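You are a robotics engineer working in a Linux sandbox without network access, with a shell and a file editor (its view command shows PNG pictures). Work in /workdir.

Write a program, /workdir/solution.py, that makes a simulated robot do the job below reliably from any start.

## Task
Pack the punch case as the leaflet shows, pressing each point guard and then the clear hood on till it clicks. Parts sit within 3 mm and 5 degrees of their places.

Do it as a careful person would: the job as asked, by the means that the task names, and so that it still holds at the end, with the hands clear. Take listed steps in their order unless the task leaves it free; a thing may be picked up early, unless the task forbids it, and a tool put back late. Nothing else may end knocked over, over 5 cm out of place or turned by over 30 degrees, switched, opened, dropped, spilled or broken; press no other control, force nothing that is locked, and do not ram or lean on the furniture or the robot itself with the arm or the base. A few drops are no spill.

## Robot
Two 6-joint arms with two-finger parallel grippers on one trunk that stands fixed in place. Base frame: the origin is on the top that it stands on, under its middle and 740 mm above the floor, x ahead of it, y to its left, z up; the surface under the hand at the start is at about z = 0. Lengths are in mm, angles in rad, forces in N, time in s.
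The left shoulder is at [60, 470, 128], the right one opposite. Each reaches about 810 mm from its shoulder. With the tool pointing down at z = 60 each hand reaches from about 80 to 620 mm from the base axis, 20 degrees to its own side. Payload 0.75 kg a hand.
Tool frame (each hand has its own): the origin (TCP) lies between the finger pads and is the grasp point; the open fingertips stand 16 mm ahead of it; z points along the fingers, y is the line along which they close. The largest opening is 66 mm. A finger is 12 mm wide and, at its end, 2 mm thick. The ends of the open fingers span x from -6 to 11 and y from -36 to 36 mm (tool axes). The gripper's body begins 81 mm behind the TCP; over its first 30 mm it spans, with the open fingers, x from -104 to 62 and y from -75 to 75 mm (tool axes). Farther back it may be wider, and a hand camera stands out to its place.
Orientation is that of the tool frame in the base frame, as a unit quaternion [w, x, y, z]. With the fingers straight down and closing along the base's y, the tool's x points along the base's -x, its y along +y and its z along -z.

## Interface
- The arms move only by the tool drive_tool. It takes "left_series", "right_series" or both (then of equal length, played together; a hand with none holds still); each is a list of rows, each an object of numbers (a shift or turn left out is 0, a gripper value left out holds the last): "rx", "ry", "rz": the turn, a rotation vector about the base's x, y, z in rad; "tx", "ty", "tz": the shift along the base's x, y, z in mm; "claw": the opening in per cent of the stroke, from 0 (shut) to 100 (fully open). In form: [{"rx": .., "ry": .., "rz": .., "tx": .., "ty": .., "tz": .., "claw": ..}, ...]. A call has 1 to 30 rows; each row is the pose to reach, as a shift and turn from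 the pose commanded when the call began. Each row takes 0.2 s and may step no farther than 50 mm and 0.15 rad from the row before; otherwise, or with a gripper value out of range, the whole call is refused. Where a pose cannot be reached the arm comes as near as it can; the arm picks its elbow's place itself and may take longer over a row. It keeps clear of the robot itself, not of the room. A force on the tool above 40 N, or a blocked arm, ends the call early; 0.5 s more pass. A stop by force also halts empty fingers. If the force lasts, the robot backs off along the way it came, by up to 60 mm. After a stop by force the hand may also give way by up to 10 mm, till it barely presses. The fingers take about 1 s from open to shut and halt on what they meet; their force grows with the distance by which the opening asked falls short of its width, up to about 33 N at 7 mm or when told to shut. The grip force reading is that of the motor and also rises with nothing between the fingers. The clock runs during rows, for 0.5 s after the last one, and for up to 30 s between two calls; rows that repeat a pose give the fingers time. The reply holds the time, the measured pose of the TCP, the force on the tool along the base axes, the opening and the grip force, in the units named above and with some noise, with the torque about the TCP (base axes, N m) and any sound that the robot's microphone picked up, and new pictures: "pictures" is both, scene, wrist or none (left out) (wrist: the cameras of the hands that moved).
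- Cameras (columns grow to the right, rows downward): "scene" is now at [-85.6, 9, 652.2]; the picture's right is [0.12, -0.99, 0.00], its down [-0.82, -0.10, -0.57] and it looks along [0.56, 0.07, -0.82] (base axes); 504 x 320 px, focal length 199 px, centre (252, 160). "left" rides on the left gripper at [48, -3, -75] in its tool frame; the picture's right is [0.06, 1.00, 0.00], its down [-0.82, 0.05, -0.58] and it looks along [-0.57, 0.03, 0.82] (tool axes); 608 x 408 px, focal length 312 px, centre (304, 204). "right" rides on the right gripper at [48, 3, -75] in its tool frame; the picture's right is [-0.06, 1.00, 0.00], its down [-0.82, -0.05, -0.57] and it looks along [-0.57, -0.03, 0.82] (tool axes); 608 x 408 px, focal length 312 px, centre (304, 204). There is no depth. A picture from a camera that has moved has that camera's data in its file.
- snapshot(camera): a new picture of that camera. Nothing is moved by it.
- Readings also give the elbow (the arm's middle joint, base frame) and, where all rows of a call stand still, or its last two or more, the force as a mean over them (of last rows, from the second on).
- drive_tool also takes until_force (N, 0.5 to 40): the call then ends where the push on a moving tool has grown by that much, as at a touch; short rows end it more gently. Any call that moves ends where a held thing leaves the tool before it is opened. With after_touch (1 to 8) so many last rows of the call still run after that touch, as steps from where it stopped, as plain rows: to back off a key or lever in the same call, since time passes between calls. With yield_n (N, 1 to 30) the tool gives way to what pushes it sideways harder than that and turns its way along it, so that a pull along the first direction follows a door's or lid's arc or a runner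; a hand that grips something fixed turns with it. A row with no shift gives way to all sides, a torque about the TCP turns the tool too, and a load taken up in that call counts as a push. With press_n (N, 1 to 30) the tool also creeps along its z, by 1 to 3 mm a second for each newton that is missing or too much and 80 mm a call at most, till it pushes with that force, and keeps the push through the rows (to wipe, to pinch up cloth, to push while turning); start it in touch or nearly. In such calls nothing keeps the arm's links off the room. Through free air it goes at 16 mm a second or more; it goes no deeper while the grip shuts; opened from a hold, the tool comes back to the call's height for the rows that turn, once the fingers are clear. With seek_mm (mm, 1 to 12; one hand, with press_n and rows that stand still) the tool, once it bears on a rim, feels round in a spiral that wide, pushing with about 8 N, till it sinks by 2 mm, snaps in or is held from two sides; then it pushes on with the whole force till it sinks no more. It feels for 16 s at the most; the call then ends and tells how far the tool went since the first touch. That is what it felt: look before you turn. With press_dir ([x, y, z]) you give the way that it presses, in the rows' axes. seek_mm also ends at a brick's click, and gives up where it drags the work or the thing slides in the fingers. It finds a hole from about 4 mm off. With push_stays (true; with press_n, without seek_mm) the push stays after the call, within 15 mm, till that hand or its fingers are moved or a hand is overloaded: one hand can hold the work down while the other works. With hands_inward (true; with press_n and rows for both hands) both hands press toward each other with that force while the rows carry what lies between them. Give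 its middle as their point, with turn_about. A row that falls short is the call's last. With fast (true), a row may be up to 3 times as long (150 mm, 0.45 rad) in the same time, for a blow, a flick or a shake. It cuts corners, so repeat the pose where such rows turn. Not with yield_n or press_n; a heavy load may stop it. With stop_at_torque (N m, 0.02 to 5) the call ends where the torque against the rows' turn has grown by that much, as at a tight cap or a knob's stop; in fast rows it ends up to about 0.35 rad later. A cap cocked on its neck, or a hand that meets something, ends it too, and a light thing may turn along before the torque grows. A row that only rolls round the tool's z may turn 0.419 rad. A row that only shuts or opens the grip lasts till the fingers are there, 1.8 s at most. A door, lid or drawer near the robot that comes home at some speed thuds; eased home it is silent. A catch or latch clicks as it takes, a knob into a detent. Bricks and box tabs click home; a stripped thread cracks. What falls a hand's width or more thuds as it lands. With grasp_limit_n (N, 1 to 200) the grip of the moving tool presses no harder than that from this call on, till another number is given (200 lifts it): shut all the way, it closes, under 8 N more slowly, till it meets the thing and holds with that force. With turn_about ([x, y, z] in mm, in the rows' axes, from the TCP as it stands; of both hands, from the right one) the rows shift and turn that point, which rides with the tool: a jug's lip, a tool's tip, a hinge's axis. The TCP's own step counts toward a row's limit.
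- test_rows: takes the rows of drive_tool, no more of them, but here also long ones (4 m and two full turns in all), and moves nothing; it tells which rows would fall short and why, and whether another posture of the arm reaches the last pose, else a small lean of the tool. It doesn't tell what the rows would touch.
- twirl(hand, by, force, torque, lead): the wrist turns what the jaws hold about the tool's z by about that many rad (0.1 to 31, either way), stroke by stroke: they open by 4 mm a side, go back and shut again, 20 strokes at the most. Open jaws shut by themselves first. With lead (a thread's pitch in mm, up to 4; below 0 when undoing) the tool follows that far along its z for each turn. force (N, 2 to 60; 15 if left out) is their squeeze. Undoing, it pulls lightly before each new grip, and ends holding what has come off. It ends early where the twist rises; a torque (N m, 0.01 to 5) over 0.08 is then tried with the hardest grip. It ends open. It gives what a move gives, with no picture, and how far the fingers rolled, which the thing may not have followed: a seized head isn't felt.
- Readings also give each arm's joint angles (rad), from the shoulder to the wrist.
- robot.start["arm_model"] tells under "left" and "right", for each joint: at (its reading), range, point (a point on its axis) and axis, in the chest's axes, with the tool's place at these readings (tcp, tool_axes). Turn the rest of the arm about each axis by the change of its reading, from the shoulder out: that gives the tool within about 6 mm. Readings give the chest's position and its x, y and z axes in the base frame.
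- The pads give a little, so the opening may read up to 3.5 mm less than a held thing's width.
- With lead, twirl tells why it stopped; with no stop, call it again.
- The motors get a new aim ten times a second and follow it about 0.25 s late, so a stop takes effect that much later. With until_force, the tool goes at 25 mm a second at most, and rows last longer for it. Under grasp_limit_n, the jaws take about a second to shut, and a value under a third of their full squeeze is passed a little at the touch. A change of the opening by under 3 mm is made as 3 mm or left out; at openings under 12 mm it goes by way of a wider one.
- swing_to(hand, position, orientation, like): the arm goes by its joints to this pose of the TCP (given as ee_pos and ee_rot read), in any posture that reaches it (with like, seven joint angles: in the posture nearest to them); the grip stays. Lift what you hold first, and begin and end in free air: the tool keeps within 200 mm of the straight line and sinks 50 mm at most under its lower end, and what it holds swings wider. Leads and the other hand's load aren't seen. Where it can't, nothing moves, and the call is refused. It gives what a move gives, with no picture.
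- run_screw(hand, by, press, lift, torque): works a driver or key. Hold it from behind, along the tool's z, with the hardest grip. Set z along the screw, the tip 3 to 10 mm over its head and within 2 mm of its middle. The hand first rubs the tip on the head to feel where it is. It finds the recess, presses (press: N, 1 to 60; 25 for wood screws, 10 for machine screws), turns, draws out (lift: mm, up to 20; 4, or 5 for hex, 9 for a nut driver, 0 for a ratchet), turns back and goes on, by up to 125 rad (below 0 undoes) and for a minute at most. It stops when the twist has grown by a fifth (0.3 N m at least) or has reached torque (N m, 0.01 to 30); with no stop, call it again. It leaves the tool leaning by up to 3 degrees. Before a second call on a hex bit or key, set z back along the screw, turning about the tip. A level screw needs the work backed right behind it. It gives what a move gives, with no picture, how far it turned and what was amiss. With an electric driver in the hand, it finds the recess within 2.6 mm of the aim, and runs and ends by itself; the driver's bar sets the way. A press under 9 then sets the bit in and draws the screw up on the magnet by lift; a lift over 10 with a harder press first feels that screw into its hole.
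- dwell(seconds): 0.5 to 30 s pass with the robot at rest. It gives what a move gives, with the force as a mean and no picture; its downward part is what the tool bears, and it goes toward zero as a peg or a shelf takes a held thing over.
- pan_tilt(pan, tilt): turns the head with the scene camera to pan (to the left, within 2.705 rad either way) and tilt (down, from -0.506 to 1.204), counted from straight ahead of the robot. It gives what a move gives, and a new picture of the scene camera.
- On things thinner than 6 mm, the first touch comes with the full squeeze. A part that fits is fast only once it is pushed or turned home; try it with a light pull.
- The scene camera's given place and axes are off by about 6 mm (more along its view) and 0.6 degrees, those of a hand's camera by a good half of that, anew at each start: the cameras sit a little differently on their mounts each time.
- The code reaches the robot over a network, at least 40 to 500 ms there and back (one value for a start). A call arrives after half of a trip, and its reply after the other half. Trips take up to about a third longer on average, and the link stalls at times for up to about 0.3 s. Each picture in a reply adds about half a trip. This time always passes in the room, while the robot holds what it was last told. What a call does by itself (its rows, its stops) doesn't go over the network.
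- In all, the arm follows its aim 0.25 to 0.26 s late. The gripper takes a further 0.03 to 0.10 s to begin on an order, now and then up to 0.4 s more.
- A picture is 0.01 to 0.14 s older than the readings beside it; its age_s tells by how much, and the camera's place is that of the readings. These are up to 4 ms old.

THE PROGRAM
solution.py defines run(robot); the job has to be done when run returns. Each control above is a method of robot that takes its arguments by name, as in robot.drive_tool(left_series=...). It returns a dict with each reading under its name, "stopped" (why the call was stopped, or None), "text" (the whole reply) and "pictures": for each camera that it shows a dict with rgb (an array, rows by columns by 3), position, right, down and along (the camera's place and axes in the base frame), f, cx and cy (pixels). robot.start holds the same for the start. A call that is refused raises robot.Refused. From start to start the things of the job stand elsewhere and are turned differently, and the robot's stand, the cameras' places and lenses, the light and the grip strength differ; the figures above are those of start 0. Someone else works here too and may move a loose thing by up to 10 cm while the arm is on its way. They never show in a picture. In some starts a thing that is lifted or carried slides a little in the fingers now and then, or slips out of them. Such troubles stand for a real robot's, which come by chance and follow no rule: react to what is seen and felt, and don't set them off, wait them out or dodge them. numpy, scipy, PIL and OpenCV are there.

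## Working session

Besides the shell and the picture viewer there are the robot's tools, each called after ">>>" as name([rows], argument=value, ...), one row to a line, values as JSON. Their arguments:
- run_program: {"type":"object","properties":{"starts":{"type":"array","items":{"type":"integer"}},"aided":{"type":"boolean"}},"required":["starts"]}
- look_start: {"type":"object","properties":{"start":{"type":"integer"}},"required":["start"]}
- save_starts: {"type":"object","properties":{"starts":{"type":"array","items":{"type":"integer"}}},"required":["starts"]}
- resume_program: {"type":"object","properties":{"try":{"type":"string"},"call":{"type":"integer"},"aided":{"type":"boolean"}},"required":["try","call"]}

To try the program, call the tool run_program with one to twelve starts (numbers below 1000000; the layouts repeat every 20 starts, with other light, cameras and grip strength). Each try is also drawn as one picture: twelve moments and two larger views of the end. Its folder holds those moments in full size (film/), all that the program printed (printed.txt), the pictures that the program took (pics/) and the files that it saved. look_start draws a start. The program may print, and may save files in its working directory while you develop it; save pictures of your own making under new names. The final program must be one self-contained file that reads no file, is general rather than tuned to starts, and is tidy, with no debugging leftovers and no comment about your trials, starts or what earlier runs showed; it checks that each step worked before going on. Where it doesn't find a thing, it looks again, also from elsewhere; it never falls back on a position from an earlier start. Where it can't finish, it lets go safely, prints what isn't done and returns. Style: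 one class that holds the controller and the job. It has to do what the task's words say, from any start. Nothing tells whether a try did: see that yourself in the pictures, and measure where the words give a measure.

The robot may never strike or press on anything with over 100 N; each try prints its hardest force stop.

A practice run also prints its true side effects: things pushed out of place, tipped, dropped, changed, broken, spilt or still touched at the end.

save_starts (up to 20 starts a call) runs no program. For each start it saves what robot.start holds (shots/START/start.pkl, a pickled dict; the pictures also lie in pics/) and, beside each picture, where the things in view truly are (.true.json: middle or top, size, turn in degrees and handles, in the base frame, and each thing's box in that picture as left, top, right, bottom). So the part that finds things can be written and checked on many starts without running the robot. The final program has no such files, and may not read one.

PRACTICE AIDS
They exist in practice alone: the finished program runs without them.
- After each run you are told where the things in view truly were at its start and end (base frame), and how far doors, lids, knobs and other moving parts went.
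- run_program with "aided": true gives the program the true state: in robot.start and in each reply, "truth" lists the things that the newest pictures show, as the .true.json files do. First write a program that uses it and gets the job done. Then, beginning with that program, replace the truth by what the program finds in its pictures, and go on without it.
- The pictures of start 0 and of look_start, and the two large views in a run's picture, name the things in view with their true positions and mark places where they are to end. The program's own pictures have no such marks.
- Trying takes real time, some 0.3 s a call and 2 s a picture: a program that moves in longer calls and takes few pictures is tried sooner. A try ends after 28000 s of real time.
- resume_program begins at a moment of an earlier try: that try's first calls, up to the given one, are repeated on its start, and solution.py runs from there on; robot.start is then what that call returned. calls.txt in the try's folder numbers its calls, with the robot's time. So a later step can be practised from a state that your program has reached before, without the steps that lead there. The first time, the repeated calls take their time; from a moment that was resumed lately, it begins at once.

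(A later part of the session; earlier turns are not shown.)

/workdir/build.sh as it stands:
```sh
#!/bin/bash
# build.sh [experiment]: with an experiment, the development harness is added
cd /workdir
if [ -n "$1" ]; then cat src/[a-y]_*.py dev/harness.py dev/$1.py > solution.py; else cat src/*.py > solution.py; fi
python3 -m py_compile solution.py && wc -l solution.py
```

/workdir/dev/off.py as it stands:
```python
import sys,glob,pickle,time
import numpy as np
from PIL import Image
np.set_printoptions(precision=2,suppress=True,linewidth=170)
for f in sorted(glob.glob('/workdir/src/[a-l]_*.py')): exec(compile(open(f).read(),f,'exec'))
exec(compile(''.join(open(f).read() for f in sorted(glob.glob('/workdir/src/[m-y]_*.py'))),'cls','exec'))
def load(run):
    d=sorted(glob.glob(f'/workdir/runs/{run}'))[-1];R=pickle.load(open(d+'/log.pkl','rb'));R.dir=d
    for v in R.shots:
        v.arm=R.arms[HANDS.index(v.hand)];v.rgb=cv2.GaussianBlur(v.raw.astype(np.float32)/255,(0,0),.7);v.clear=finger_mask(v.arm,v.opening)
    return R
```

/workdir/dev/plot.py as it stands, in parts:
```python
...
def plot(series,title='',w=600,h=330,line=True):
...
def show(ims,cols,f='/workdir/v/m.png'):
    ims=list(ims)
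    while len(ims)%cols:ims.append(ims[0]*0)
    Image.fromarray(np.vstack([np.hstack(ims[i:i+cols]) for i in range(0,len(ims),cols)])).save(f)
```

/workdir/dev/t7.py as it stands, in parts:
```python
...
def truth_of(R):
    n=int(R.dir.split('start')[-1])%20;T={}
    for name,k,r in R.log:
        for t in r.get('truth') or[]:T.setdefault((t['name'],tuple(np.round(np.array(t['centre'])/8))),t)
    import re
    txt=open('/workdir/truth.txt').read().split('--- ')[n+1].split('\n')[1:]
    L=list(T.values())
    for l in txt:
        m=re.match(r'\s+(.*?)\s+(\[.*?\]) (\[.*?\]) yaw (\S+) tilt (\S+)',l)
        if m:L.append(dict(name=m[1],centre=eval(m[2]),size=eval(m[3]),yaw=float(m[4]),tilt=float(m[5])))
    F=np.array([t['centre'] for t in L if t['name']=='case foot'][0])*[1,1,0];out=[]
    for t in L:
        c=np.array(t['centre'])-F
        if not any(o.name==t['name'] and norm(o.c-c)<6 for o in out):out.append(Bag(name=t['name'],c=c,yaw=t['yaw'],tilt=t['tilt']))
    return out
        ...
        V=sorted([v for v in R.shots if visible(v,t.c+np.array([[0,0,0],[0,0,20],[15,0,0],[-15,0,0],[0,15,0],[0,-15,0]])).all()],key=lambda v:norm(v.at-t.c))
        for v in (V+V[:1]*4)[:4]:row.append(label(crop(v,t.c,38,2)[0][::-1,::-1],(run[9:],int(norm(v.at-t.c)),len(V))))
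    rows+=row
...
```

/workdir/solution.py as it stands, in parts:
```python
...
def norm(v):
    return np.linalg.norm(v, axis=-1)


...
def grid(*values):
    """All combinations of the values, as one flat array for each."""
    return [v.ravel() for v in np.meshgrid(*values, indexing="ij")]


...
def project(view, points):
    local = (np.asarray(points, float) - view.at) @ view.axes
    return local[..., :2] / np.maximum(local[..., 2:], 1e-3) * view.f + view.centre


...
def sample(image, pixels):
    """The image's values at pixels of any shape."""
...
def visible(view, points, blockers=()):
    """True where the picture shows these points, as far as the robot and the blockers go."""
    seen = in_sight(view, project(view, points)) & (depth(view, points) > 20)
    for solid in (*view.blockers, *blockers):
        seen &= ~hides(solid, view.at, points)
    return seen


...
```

View /workdir/v/m.png

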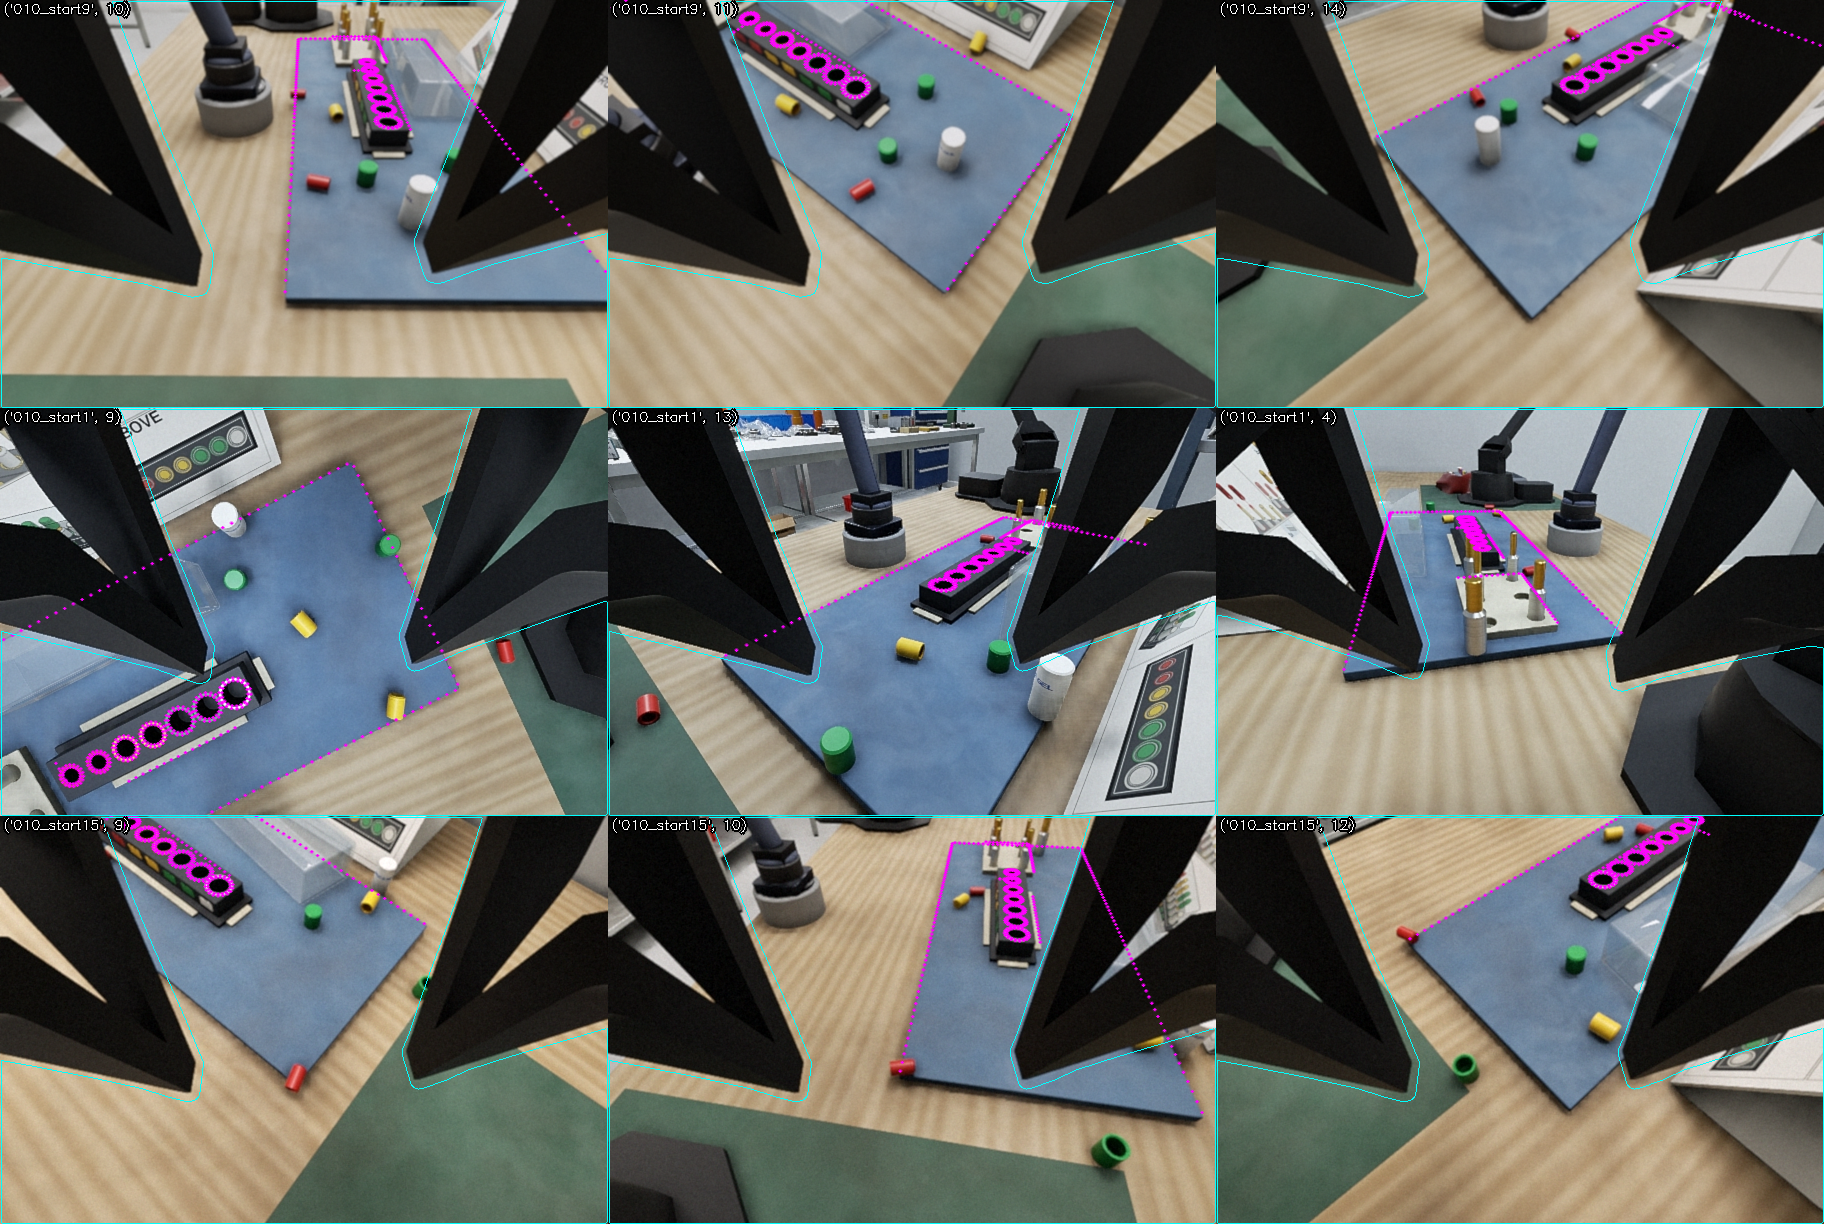

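```bash
cd /workdir/dev; sed -i "s/yaw=t\['yaw'\],tilt=t\['tilt'\]/yaw=t.get('yaw'),tilt=t.get('tilt')/; s/in (V+V\[:1\]\*4)\[:4\]/in (V+R.shots)[:4]/" t7.py; python3 t7.py canister 'large' 'small' && echo ok
```

```text
ok
```

View /workdir/v/m.png

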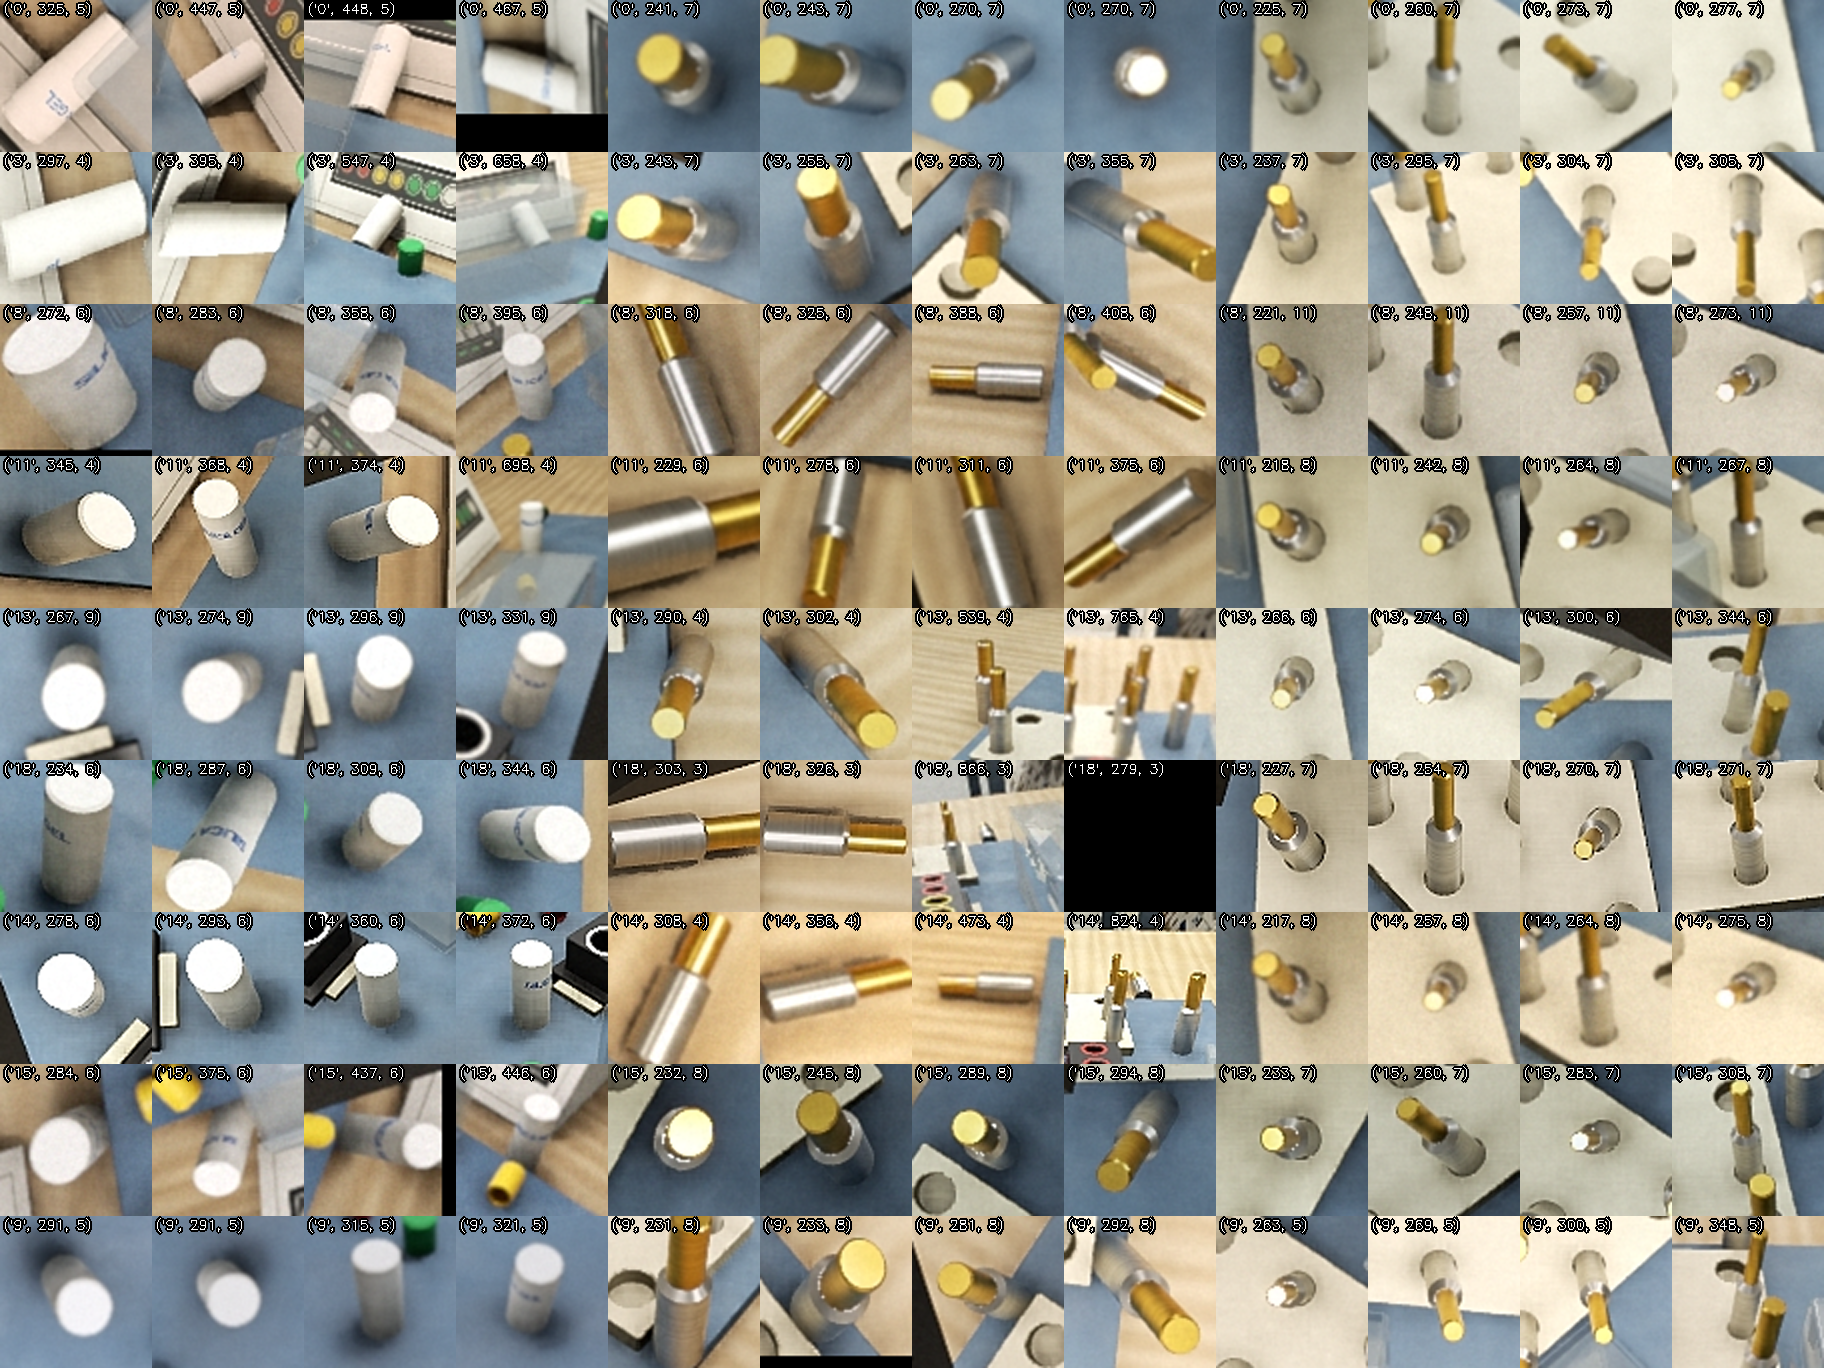

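```bash
cd /workdir
cd dev; cat > t8.py <<'E'
from t7 import *
from plot import *
RUNS=[r.split('/')[-1] for r in sorted(glob.glob('/workdir/runs/01[01]_*'))]
G=np.stack(grid(np.r_[-100:-45:12,50:145:12],np.arange(-280,285,12.),[12.]),-1)
S={}
for run in RUNS:
    R=load(run);T=truth_of(R)
    for a in R.arms:
        V=[v for v in R.shots if v.arm is a];C=[]
        for v in V:
            c=sample(v.rgb,project(v,G))[visible(v,G)&(norm(G-v.at)<450)];c=c[c[:,2]>c[:,0]*1.35]
            if len(c)>40:C.append(np.median(c,0))
        C=np.array(C);m=np.median(C,0);print(run[9:],a.hand[0],(m*255).round(),'sd lum %.2f'%np.log(C[:,1]).std(),'sd chroma',np.log(C/C[:,1:2]).std(0)[[0,2]],end=' |' if a.hand=='left' else '\n')
        gain=np.array([.33,.44,.56])/m
        for v in V:
            def add(k,P):
                P=np.array(P,float).reshape(-1,3);ok=visible(v,P)&(norm(P-v.at)<420);S.setdefault(k,[]).extend(sample(v.rgb,project(v,P))[ok]*gain)
            off=np.random.default_rng(0).uniform(-1,1,(6,3))
            for t in T:
                if 'guard' in t.name:add(t.name.split()[0],t.c+4*off)
                if 'order punch' in t.name and t.tilt==0:add('gold',t.c+[0,0,18]+off*[2,2,8])
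                if 'canister' in t.name:add('can',t.c+off*[6,6,10])
            add('table',[[x,y,0] for x in(-150,-180,170) for y in(-250,-90,100,250)]);add('mat',[[x,-400,0] for x in(-30,0,30,60)]);add('rack',[[0,y,22] for y in(150,180,230,260)])
S={k:np.array(x)[::max(1,len(x)//700)] for k,x in S.items()};K=['red','green','table','gold','yellow','mat','can','rack']
f1=lambda c:((c[:,0]-c[:,1])/(c.max(1)+.05),(c[:,1]-c[:,2])/(c.max(1)+.05))
f2=lambda c:(c.max(1),(c[:,1]-c[:,2])/(c.max(1)+.05))
show([plot([f(S[k]) for k in K],str(K),800,560,False) for f in(f1,f2)],2)
E
python3 t8.py
```

```text
1 l [ 98. 129. 161.] sd lum 0.05 sd chroma [0.02 0.01] |1 r [101. 133. 167.] sd lum 0.06 sd chroma [0.01 0.01]
15 l [ 96. 120. 140.] sd lum 0.08 sd chroma [0.01 0.  ] |15 r [107. 128. 152.] sd lum 0.04 sd chroma [0.01 0.  ]
9 l [109. 132. 152.] sd lum 0.13 sd chroma [0.01 0.01] |9 r [114. 137. 160.] sd lum 0.06 sd chroma [0.01 0.01]
0 l [110. 136. 155.] sd lum 0.08 sd chroma [0.01 0.01] |
numpy/_core/fromnumeric.py:3860: RuntimeWarning: Mean of empty slice.
  return _methods._mean(a, axis=axis, dtype=dtype,
numpy/_core/_methods.py:144: RuntimeWarning: invalid value encountered in scalar divide
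  ret = ret.dtype.type(ret / rcount)
Traceback (most recent call last):
  File "/workdir/dev/t8.py", line 13, in <module>
    C=np.array(C);m=np.median(C,0);print(run[9:],a.hand[0],(m*255).round(),'sd lum %.2f'%np.log(C[:,1]).std(),'sd chroma',np.log(C/C[:,1:2]).std(0)[[0,2]],end=' |' if a.hand=='left' else '\n')
                                                                                                ~^^^^^
IndexError: too many indices for array: array is 1-dimensional, but 2 were indexed
```

View /workdir/v/m.png

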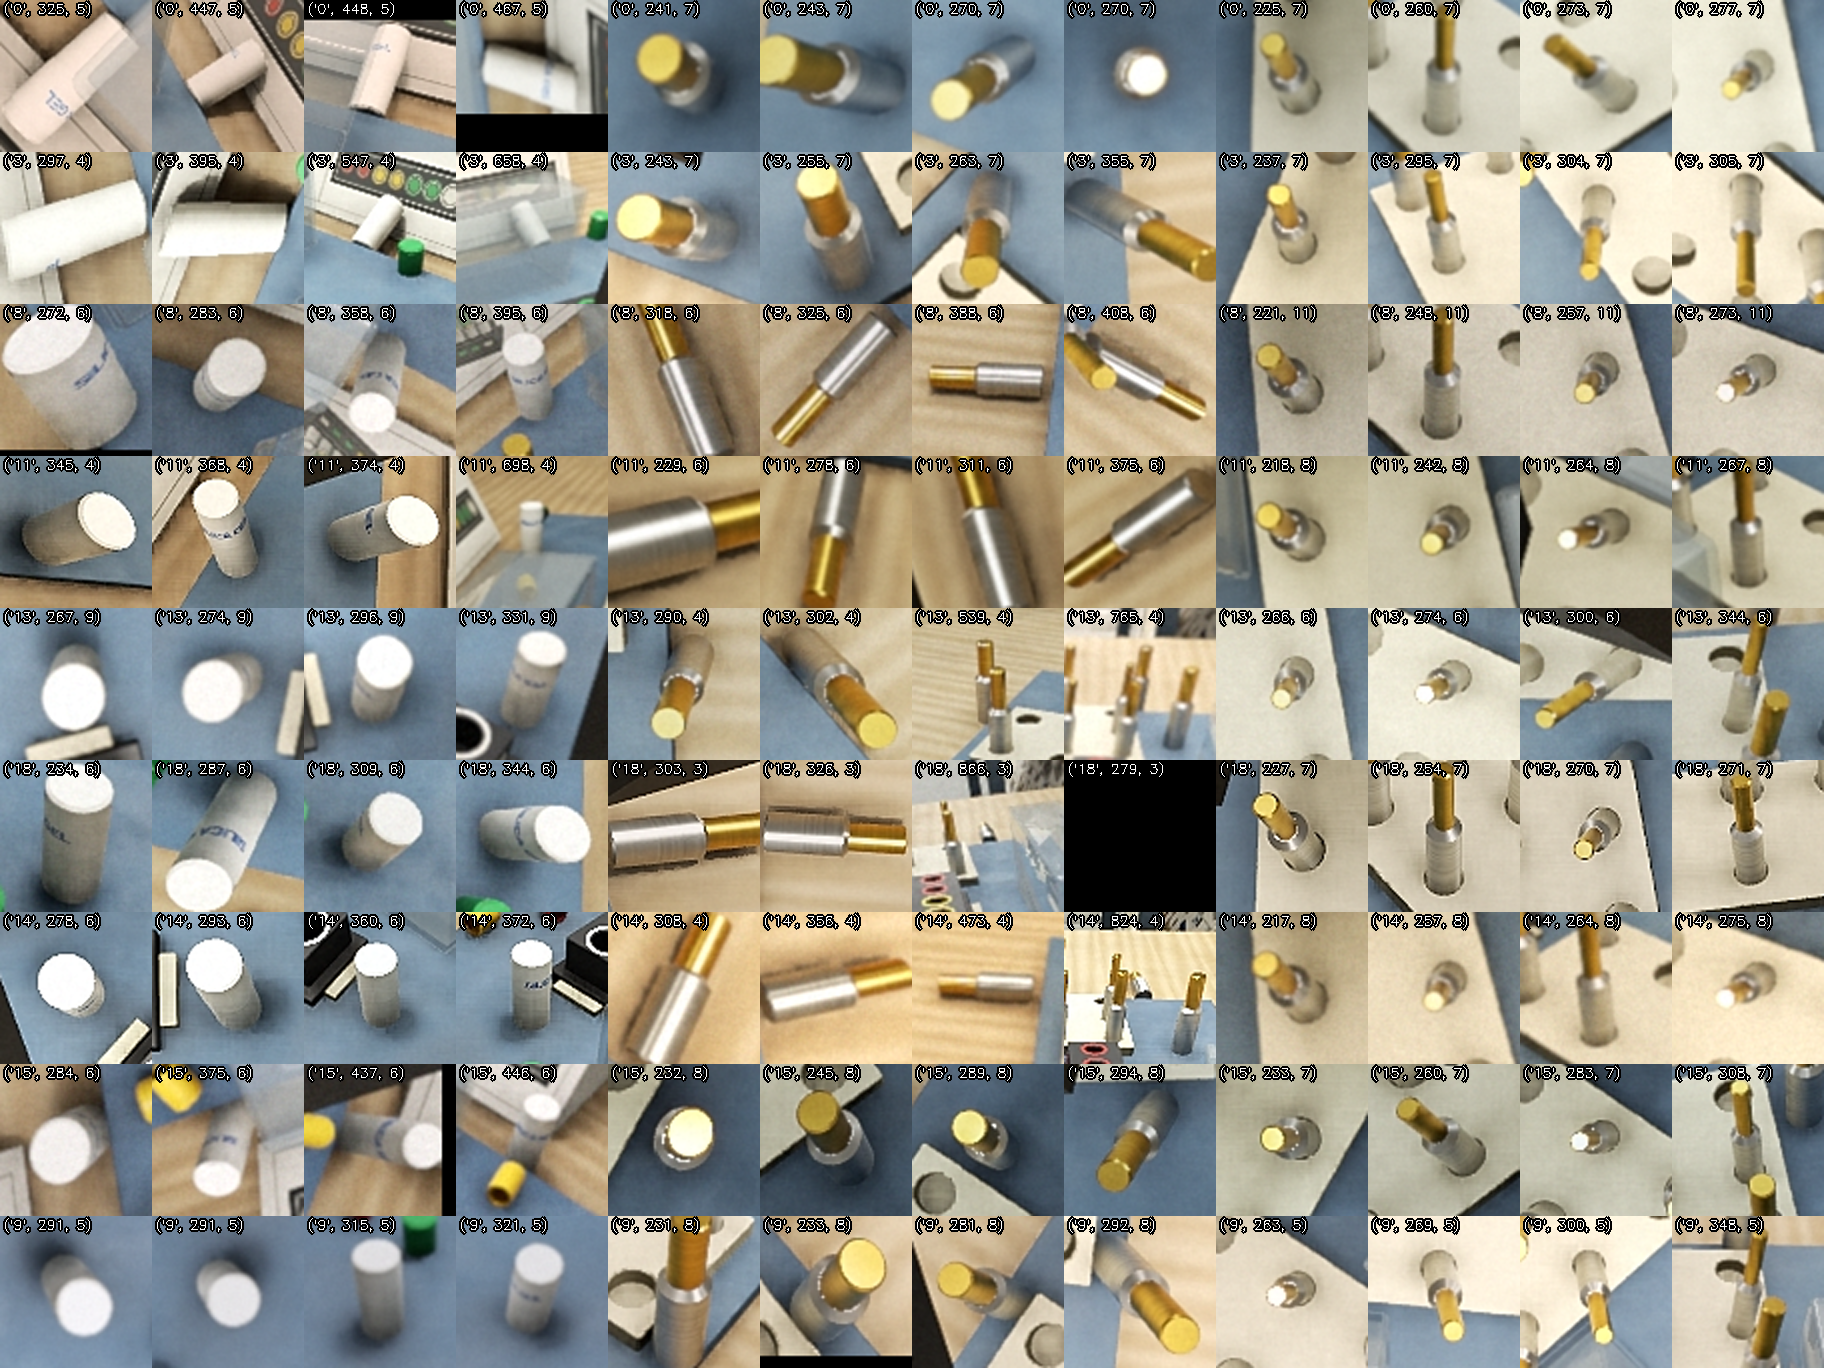

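```bash
cd /workdir && ls && wc -l src/*.py dev/*.py
```

```text
__pycache__
build.sh
dev
pics
runs
shots
solution.py
src
start0
truth.txt
v
   17 src/a_head.py
  233 src/b_geom.py
  270 src/c_view.py
  101 src/d_room.py
    3 src/e_parts.py
  209 src/m_motion.py
   72 src/n_look.py
   34 dev/base0.py
   36 dev/carve.py
   17 dev/e1.py
   32 dev/e2.py
   18 dev/e3.py
   21 dev/e4.py
   54 dev/e5.py
   45 dev/e6.py
   34 dev/e7.py
   22 dev/geo0.py
   42 dev/geo1.py
   65 dev/geo2.py
   12 dev/geo3.py
   40 dev/geo4.py
   10 dev/geo5.py
   26 dev/geo6.py
   41 dev/harness.py
   17 dev/kin.py
   15 dev/kin0.py
   16 dev/mont.py
   11 dev/off.py
   25 dev/ov.py
   20 dev/plot.py
   17 dev/t1.py
   20 dev/t2.py
    7 dev/t3.py
    5 dev/t4.py
   10 dev/t5.py
   18 dev/t6.py
   26 dev/t7.py
   27 dev/t8.py
   22 dev/trk.py
    9 dev/trk2.py
   15 dev/trk3.py
    4 dev/x_survey.py
 1738 total
```

```bash
cd /workdir && cat src/a_head.py src/b_geom.py
```

```text
"""Packs the punch case: six punches, six point guards, the canister, then the clear hood.

Lengths are in mm. The world frame lies on the table under the middle of the case's foot,
x away from the robot, y along the row of holes, z up. Both arms are calibrated against the
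board and the foot from their own pictures, and every part is measured again just before it
is taken, while it is held, and after it is let go.
"""
from types import SimpleNamespace as Bag

import cv2
import numpy as np
from scipy.spatial.transform import Rotation

HANDS = ("left", "right")
UP = np.array([0.0, 0.0, 1.0])
DEG = np.pi / 180


# ---------------------------------------------------------------- geometry

def norm(v):
    return np.linalg.norm(v, axis=-1)


def unit(v):
    v = np.asarray(v, float)
    return v / np.maximum(norm(v)[..., None], 1e-12)


def cross(a, b):
    a, b = np.asarray(a), np.asarray(b)
    return np.stack([a[..., 1] * b[..., 2] - a[..., 2] * b[..., 1],
                     a[..., 2] * b[..., 0] - a[..., 0] * b[..., 2],
                     a[..., 0] * b[..., 1] - a[..., 1] * b[..., 0]], -1)


def turn(vector):
    """Rotation matrices of rotation vectors."""
    vector = np.asarray(vector, float)
    skew = cross(np.eye(3), unit(vector)[..., None, :])
    size = norm(vector)[..., None, None]
    return np.eye(3) + np.sin(size) * skew + (1 - np.cos(size)) * skew @ skew


def turn_of(matrix):
    return Rotation.from_matrix(matrix).as_rotvec()


def back(matrix):
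    return np.swapaxes(matrix, -1, -2)


def apply(matrix, vector):
    return (matrix @ np.asarray(vector, float)[..., None])[..., 0]


def angle(a, b):
    return np.arccos(np.clip((unit(a) * unit(b)).sum(-1), -1, 1))


def spin(a, i, j):
    """Rotations by a that take base axis i towards base axis j."""
    matrix = np.zeros(np.shape(a) + (3, 3))
    matrix[..., 3 - i - j, 3 - i - j] = 1
    matrix[..., i, i] = matrix[..., j, j] = np.cos(a)
    matrix[..., j, i], matrix[..., i, j] = np.sin(a), -np.sin(a)
    return matrix


def rot_x(a):
    return spin(a, 1, 2)


def rot_y(a):
    return spin(a, 2, 0)


def rot_z(a):
    return spin(a, 0, 1)


def heading(a):
    return rot_z(a)[..., 0]


def tool_axes(yaw, lean=0.0):
    """Tool pointing down, its camera behind it as seen along yaw; lean tips it towards yaw."""
    return rot_z(yaw) @ np.diag([-1.0, 1.0, -1.0]) @ rot_y(-np.asarray(lean))


def align(a, b):
    """The shortest rotation that takes direction a to direction b."""
    return turn(unit(cross(a, b)) * angle(a, b)[..., None])


def frame_of(axis):
    """Axes whose z is the given direction; y is level unless z is about upright."""
    y = unit(cross(np.where(np.abs(axis[..., 2:]) < 0.95, UP, [-1.0, 0, 0]), axis))
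    return np.stack([cross(y, axis), y, axis], -1)


def grid(*values):
    """All combinations of the values, as one flat array for each."""
    return [v.ravel() for v in np.meshgrid(*values, indexing="ij")]


# ---------------------------------------------------------------- the arms

SIDE = {"left": -1.0, "right": 1.0}
JOINT_LOW = np.array([-2.9, -1.7, 0.3, -2.9, 0.3, -2.95])
JOINT_HIGH = np.array([2.9, 1.15, 2.9, 2.9, 2.12, 2.95])
UPPER_ARM = np.array([59.55, 0.0, 300.0])
FOREARM, HAND_LENGTH = 300.0, 199.8
STROKE = 66.0
# What a calibration holds: joint offsets, turn and shift of the shoulder, and of the camera.
CALIBRATION_SPREAD = np.r_[np.array([1.2, 1, 1, 3, 2, 3]) * DEG, [0.5 * DEG] * 3, 12, 12, 3,
                           [0.35 * DEG] * 3, 3, 3, 3]


def shoulder(hand):
    return np.array([60.0, -470.0 * SIDE[hand], 128.0])


def forward(hand, q):
    """The arm in the base frame at these readings: tool, elbow, wrist and the joints' lines."""
    s, q = SIDE[hand], np.moveaxis(q, -1, 0)
    waist = rot_z(s * q[0])
    upper = waist @ rot_y(q[1])
    fore = upper @ rot_y(q[2])
    rolled = fore @ rot_z(s * q[3])
    axes = rolled @ rot_y(q[4]) @ rot_z(s * q[5])
    elbow = shoulder(hand) + upper @ UPPER_ARM
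    wrist = elbow + FOREARM * fore[..., 2]
    lines = [s * waist[..., 2], waist[..., 1], waist[..., 1], s * fore[..., 2], rolled[..., 1], s * axes[..., 2]]
    return Bag(tcp=wrist + HAND_LENGTH * axes[..., 2], axes=axes, elbow=elbow, wrist=wrist,
               lines=np.stack(lines, -2))


def jacobian(hand, q):
    a, top = forward(hand, q), shoulder(hand)
    return np.vstack([cross(a.lines, a.tcp - [top, top, a.elbow, a.wrist, a.wrist, a.wrist]).T, a.lines.T])


def inverse(hand, tcp, axes):
    """Joint angles with the elbow up and the wrist bent forward; NaN out of reach."""
    s = SIDE[hand]
    w = tcp - HAND_LENGTH * axes[..., 2] - shoulder(hand)
    upper, kink = norm(UPPER_ARM), np.arctan2(UPPER_ARM[0], UPPER_ARM[2])
    c = (norm(w) ** 2 - upper ** 2 - FOREARM ** 2) / (2 * upper * FOREARM)
    bend, waist = np.arccos(np.where(np.abs(c) < 1, c, np.nan)), np.arctan2(w[..., 1], w[..., 0])
    lift = (np.arctan2(norm(w[..., :2]), w[..., 2]) - kink
            - np.arctan2(FOREARM * np.sin(bend), upper + FOREARM * c))
    m = back(rot_z(waist) @ rot_y(lift + bend + kink)) @ axes
    return np.stack([s * waist, lift, bend + kink, s * np.arctan2(m[..., 1, 2], m[..., 0, 2]),
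                     np.arccos(np.clip(m[..., 2, 2], -1, 1)), s * np.arctan2(m[..., 2, 1], -m[..., 2, 0])], -1)


def joint_room(q):
    """How far the joints are from the ends of their working range; negative beyond."""
    return np.nan_to_num(np.minimum(q - JOINT_LOW, JOINT_HIGH - q).min(-1), nan=-9)


def read_joints(hand, reply):
    """The joint angles, sharpened by the finer reading of the tool's pose."""
    q = np.delete(np.array(reply[hand + "_joint angles"], float), 2)
    w, x, y, z = reply[hand + "_ee_rot"]
    a = forward(hand, q)
    miss = np.r_[reply[hand + "_ee_pos"] - a.tcp, turn_of(Rotation.from_quat([x, y, z, w]).as_matrix() @ a.axes.T)]
    weight = 1 / np.array([0.08] * 3 + [0.0007] * 3)
    j = jacobian(hand, q) * weight[:, None]
    return q + np.linalg.solve(j.T @ j + np.eye(6) / 0.0006 ** 2, j.T @ (miss * weight))


def true_arm(arm, q, fit=None):
    """Where tool, elbow and wrist truly are in the world when the joints read q."""
    fit = arm.fit if fit is None else fit
    a, top = forward(arm.hand, q + fit[:6]), shoulder(arm.hand)
    axes, origin = arm.world.axes.T @ turn(fit[6:9]), (top + fit[9:12] - arm.world.origin) @ arm.world.axes
    tcp, elbow, wrist = (origin + (p - top) @ axes.T for p in (a.tcp, a.elbow, a.wrist))
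    return Bag(tcp=tcp, axes=axes @ a.axes, elbow=elbow, wrist=wrist, shoulder=origin)


def true_camera(arm, q, fit=None):
    fit = arm.fit if fit is None else fit
    a = true_arm(arm, q, fit)
    return a.tcp + a.axes @ (arm.lens_at + fit[15:18]), a.axes @ arm.lens_axes @ turn(fit[12:15])


def joints_for(arm, tcp, axes):
    """The readings at which the tool truly has this pose in the world; NaN out of reach."""
    tip, top = turn(arm.fit[6:9]), shoulder(arm.hand)
    in_base = tcp @ arm.world.axes.T + arm.world.origin
    return inverse(arm.hand, top + (in_base - top - arm.fit[9:12]) @ tip, tip.T @ arm.world.axes @ axes) - arm.fit[:6]


def camera_slope(arm, q):
    """How the camera's turn and place change with each number of the calibration."""
    at, axes = true_camera(arm, q)
    slope = np.zeros((6, 18))
    for k, step in enumerate(CALIBRATION_SPREAD * 1e-3):
        at2, axes2 = true_camera(arm, q, arm.fit + np.eye(18)[k] * step)
        m = axes2 @ axes.T
        slope[:, k] = np.r_[m[2, 1], m[0, 2], m[1, 0], at2 - at] / step
    return slope


# How far a moving joint trails its aim, the least step it can make, and how its landing scatters.
FRICTION = np.array([2.3, 13.5, 7.0, 2.2, 3.2, 2.5]) * 1e-3
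LEAST_STEP = np.array([4.5, 0.0, 0.0, 4.5, 4.5, 4.5]) * 1e-3
SCATTER = np.array([1.5, 0.7, 0.7, 1.5, 1.5, 2.0]) * 1e-3
STIFFNESS = np.array([43, 265, 227, 10.4, 37, 10.4]) * 1e3
# How far each joint gives under the weight of the bracket, the hand, the forearm and the upper arm.
GIVE = np.array([[0, 0, 0, 0], [0, 1.5, 13, 20], [0, 1.5, 5, 0],
                 [-1, 8, 0, 0], [-1, 6.5, 0, 0], [-8, 0, 0, 0]]) * 1e-3


def droop(hand, q):
    """How far the aims must lie from the joints to carry the links."""
    a = forward(hand, q)
    levers = np.stack([a.axes[..., 0], a.axes[..., 2], unit(a.wrist - a.elbow), unit(a.elbow - shoulder(hand))], -2)
    return (a.lines @ back(cross(levers, UP)) * GIVE).sum(-1)


def paced(hand, start, end, step=38.0):
    """Rows on the straight line between two sets of joint angles, easing in and out."""
    share = np.linspace(0, 1, 25)
    a = forward(hand, start + (end - start) * share[:, None])
    rows = np.maximum(norm(np.diff(a.tcp, axis=0)) / step, norm(turn_of(a.axes[1:] @ back(a.axes[:-1]))) / 0.095)
    rows = np.r_[0, np.cumsum(np.maximum(rows, np.abs(end - start).max() / 24 / 0.12) + 1e-9)]
    count = int(np.ceil(rows[-1])) + 3
    speed = np.minimum(np.minimum(np.arange(count) + 1, count - np.arange(count)), 4)
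    return start + (end - start) * np.interp(np.cumsum(speed) / speed.sum() * rows[-1], rows, share)[:, None]


def best_nudge(slope, miss, scatter):
    """The joint steps that are likely to leave the least of a miss, moving only the joints worth it."""
    best = (np.inf, None)
    for code in range(1, 64):
        free, steps = (code >> np.arange(6)) & 1 > 0, np.zeros(6)
        cost = (norm(slope.T * scatter[:, None])[free] ** 2).sum()
        for _ in range(2):
            some = slope[:, free]
            steps[free] = np.linalg.solve(some.T @ some + 100 * np.eye(free.sum()),
                                          some.T @ (miss - slope[:, ~free] @ steps[~free]))
            short = free & (np.abs(steps) < LEAST_STEP)
            steps[short] = np.copysign(LEAST_STEP, steps)[short]
            free = free & ~short
        best = min(best, (cost + norm(miss - slope @ steps) ** 2, steps), key=lambda pair: pair[0])
    return best[1]
```

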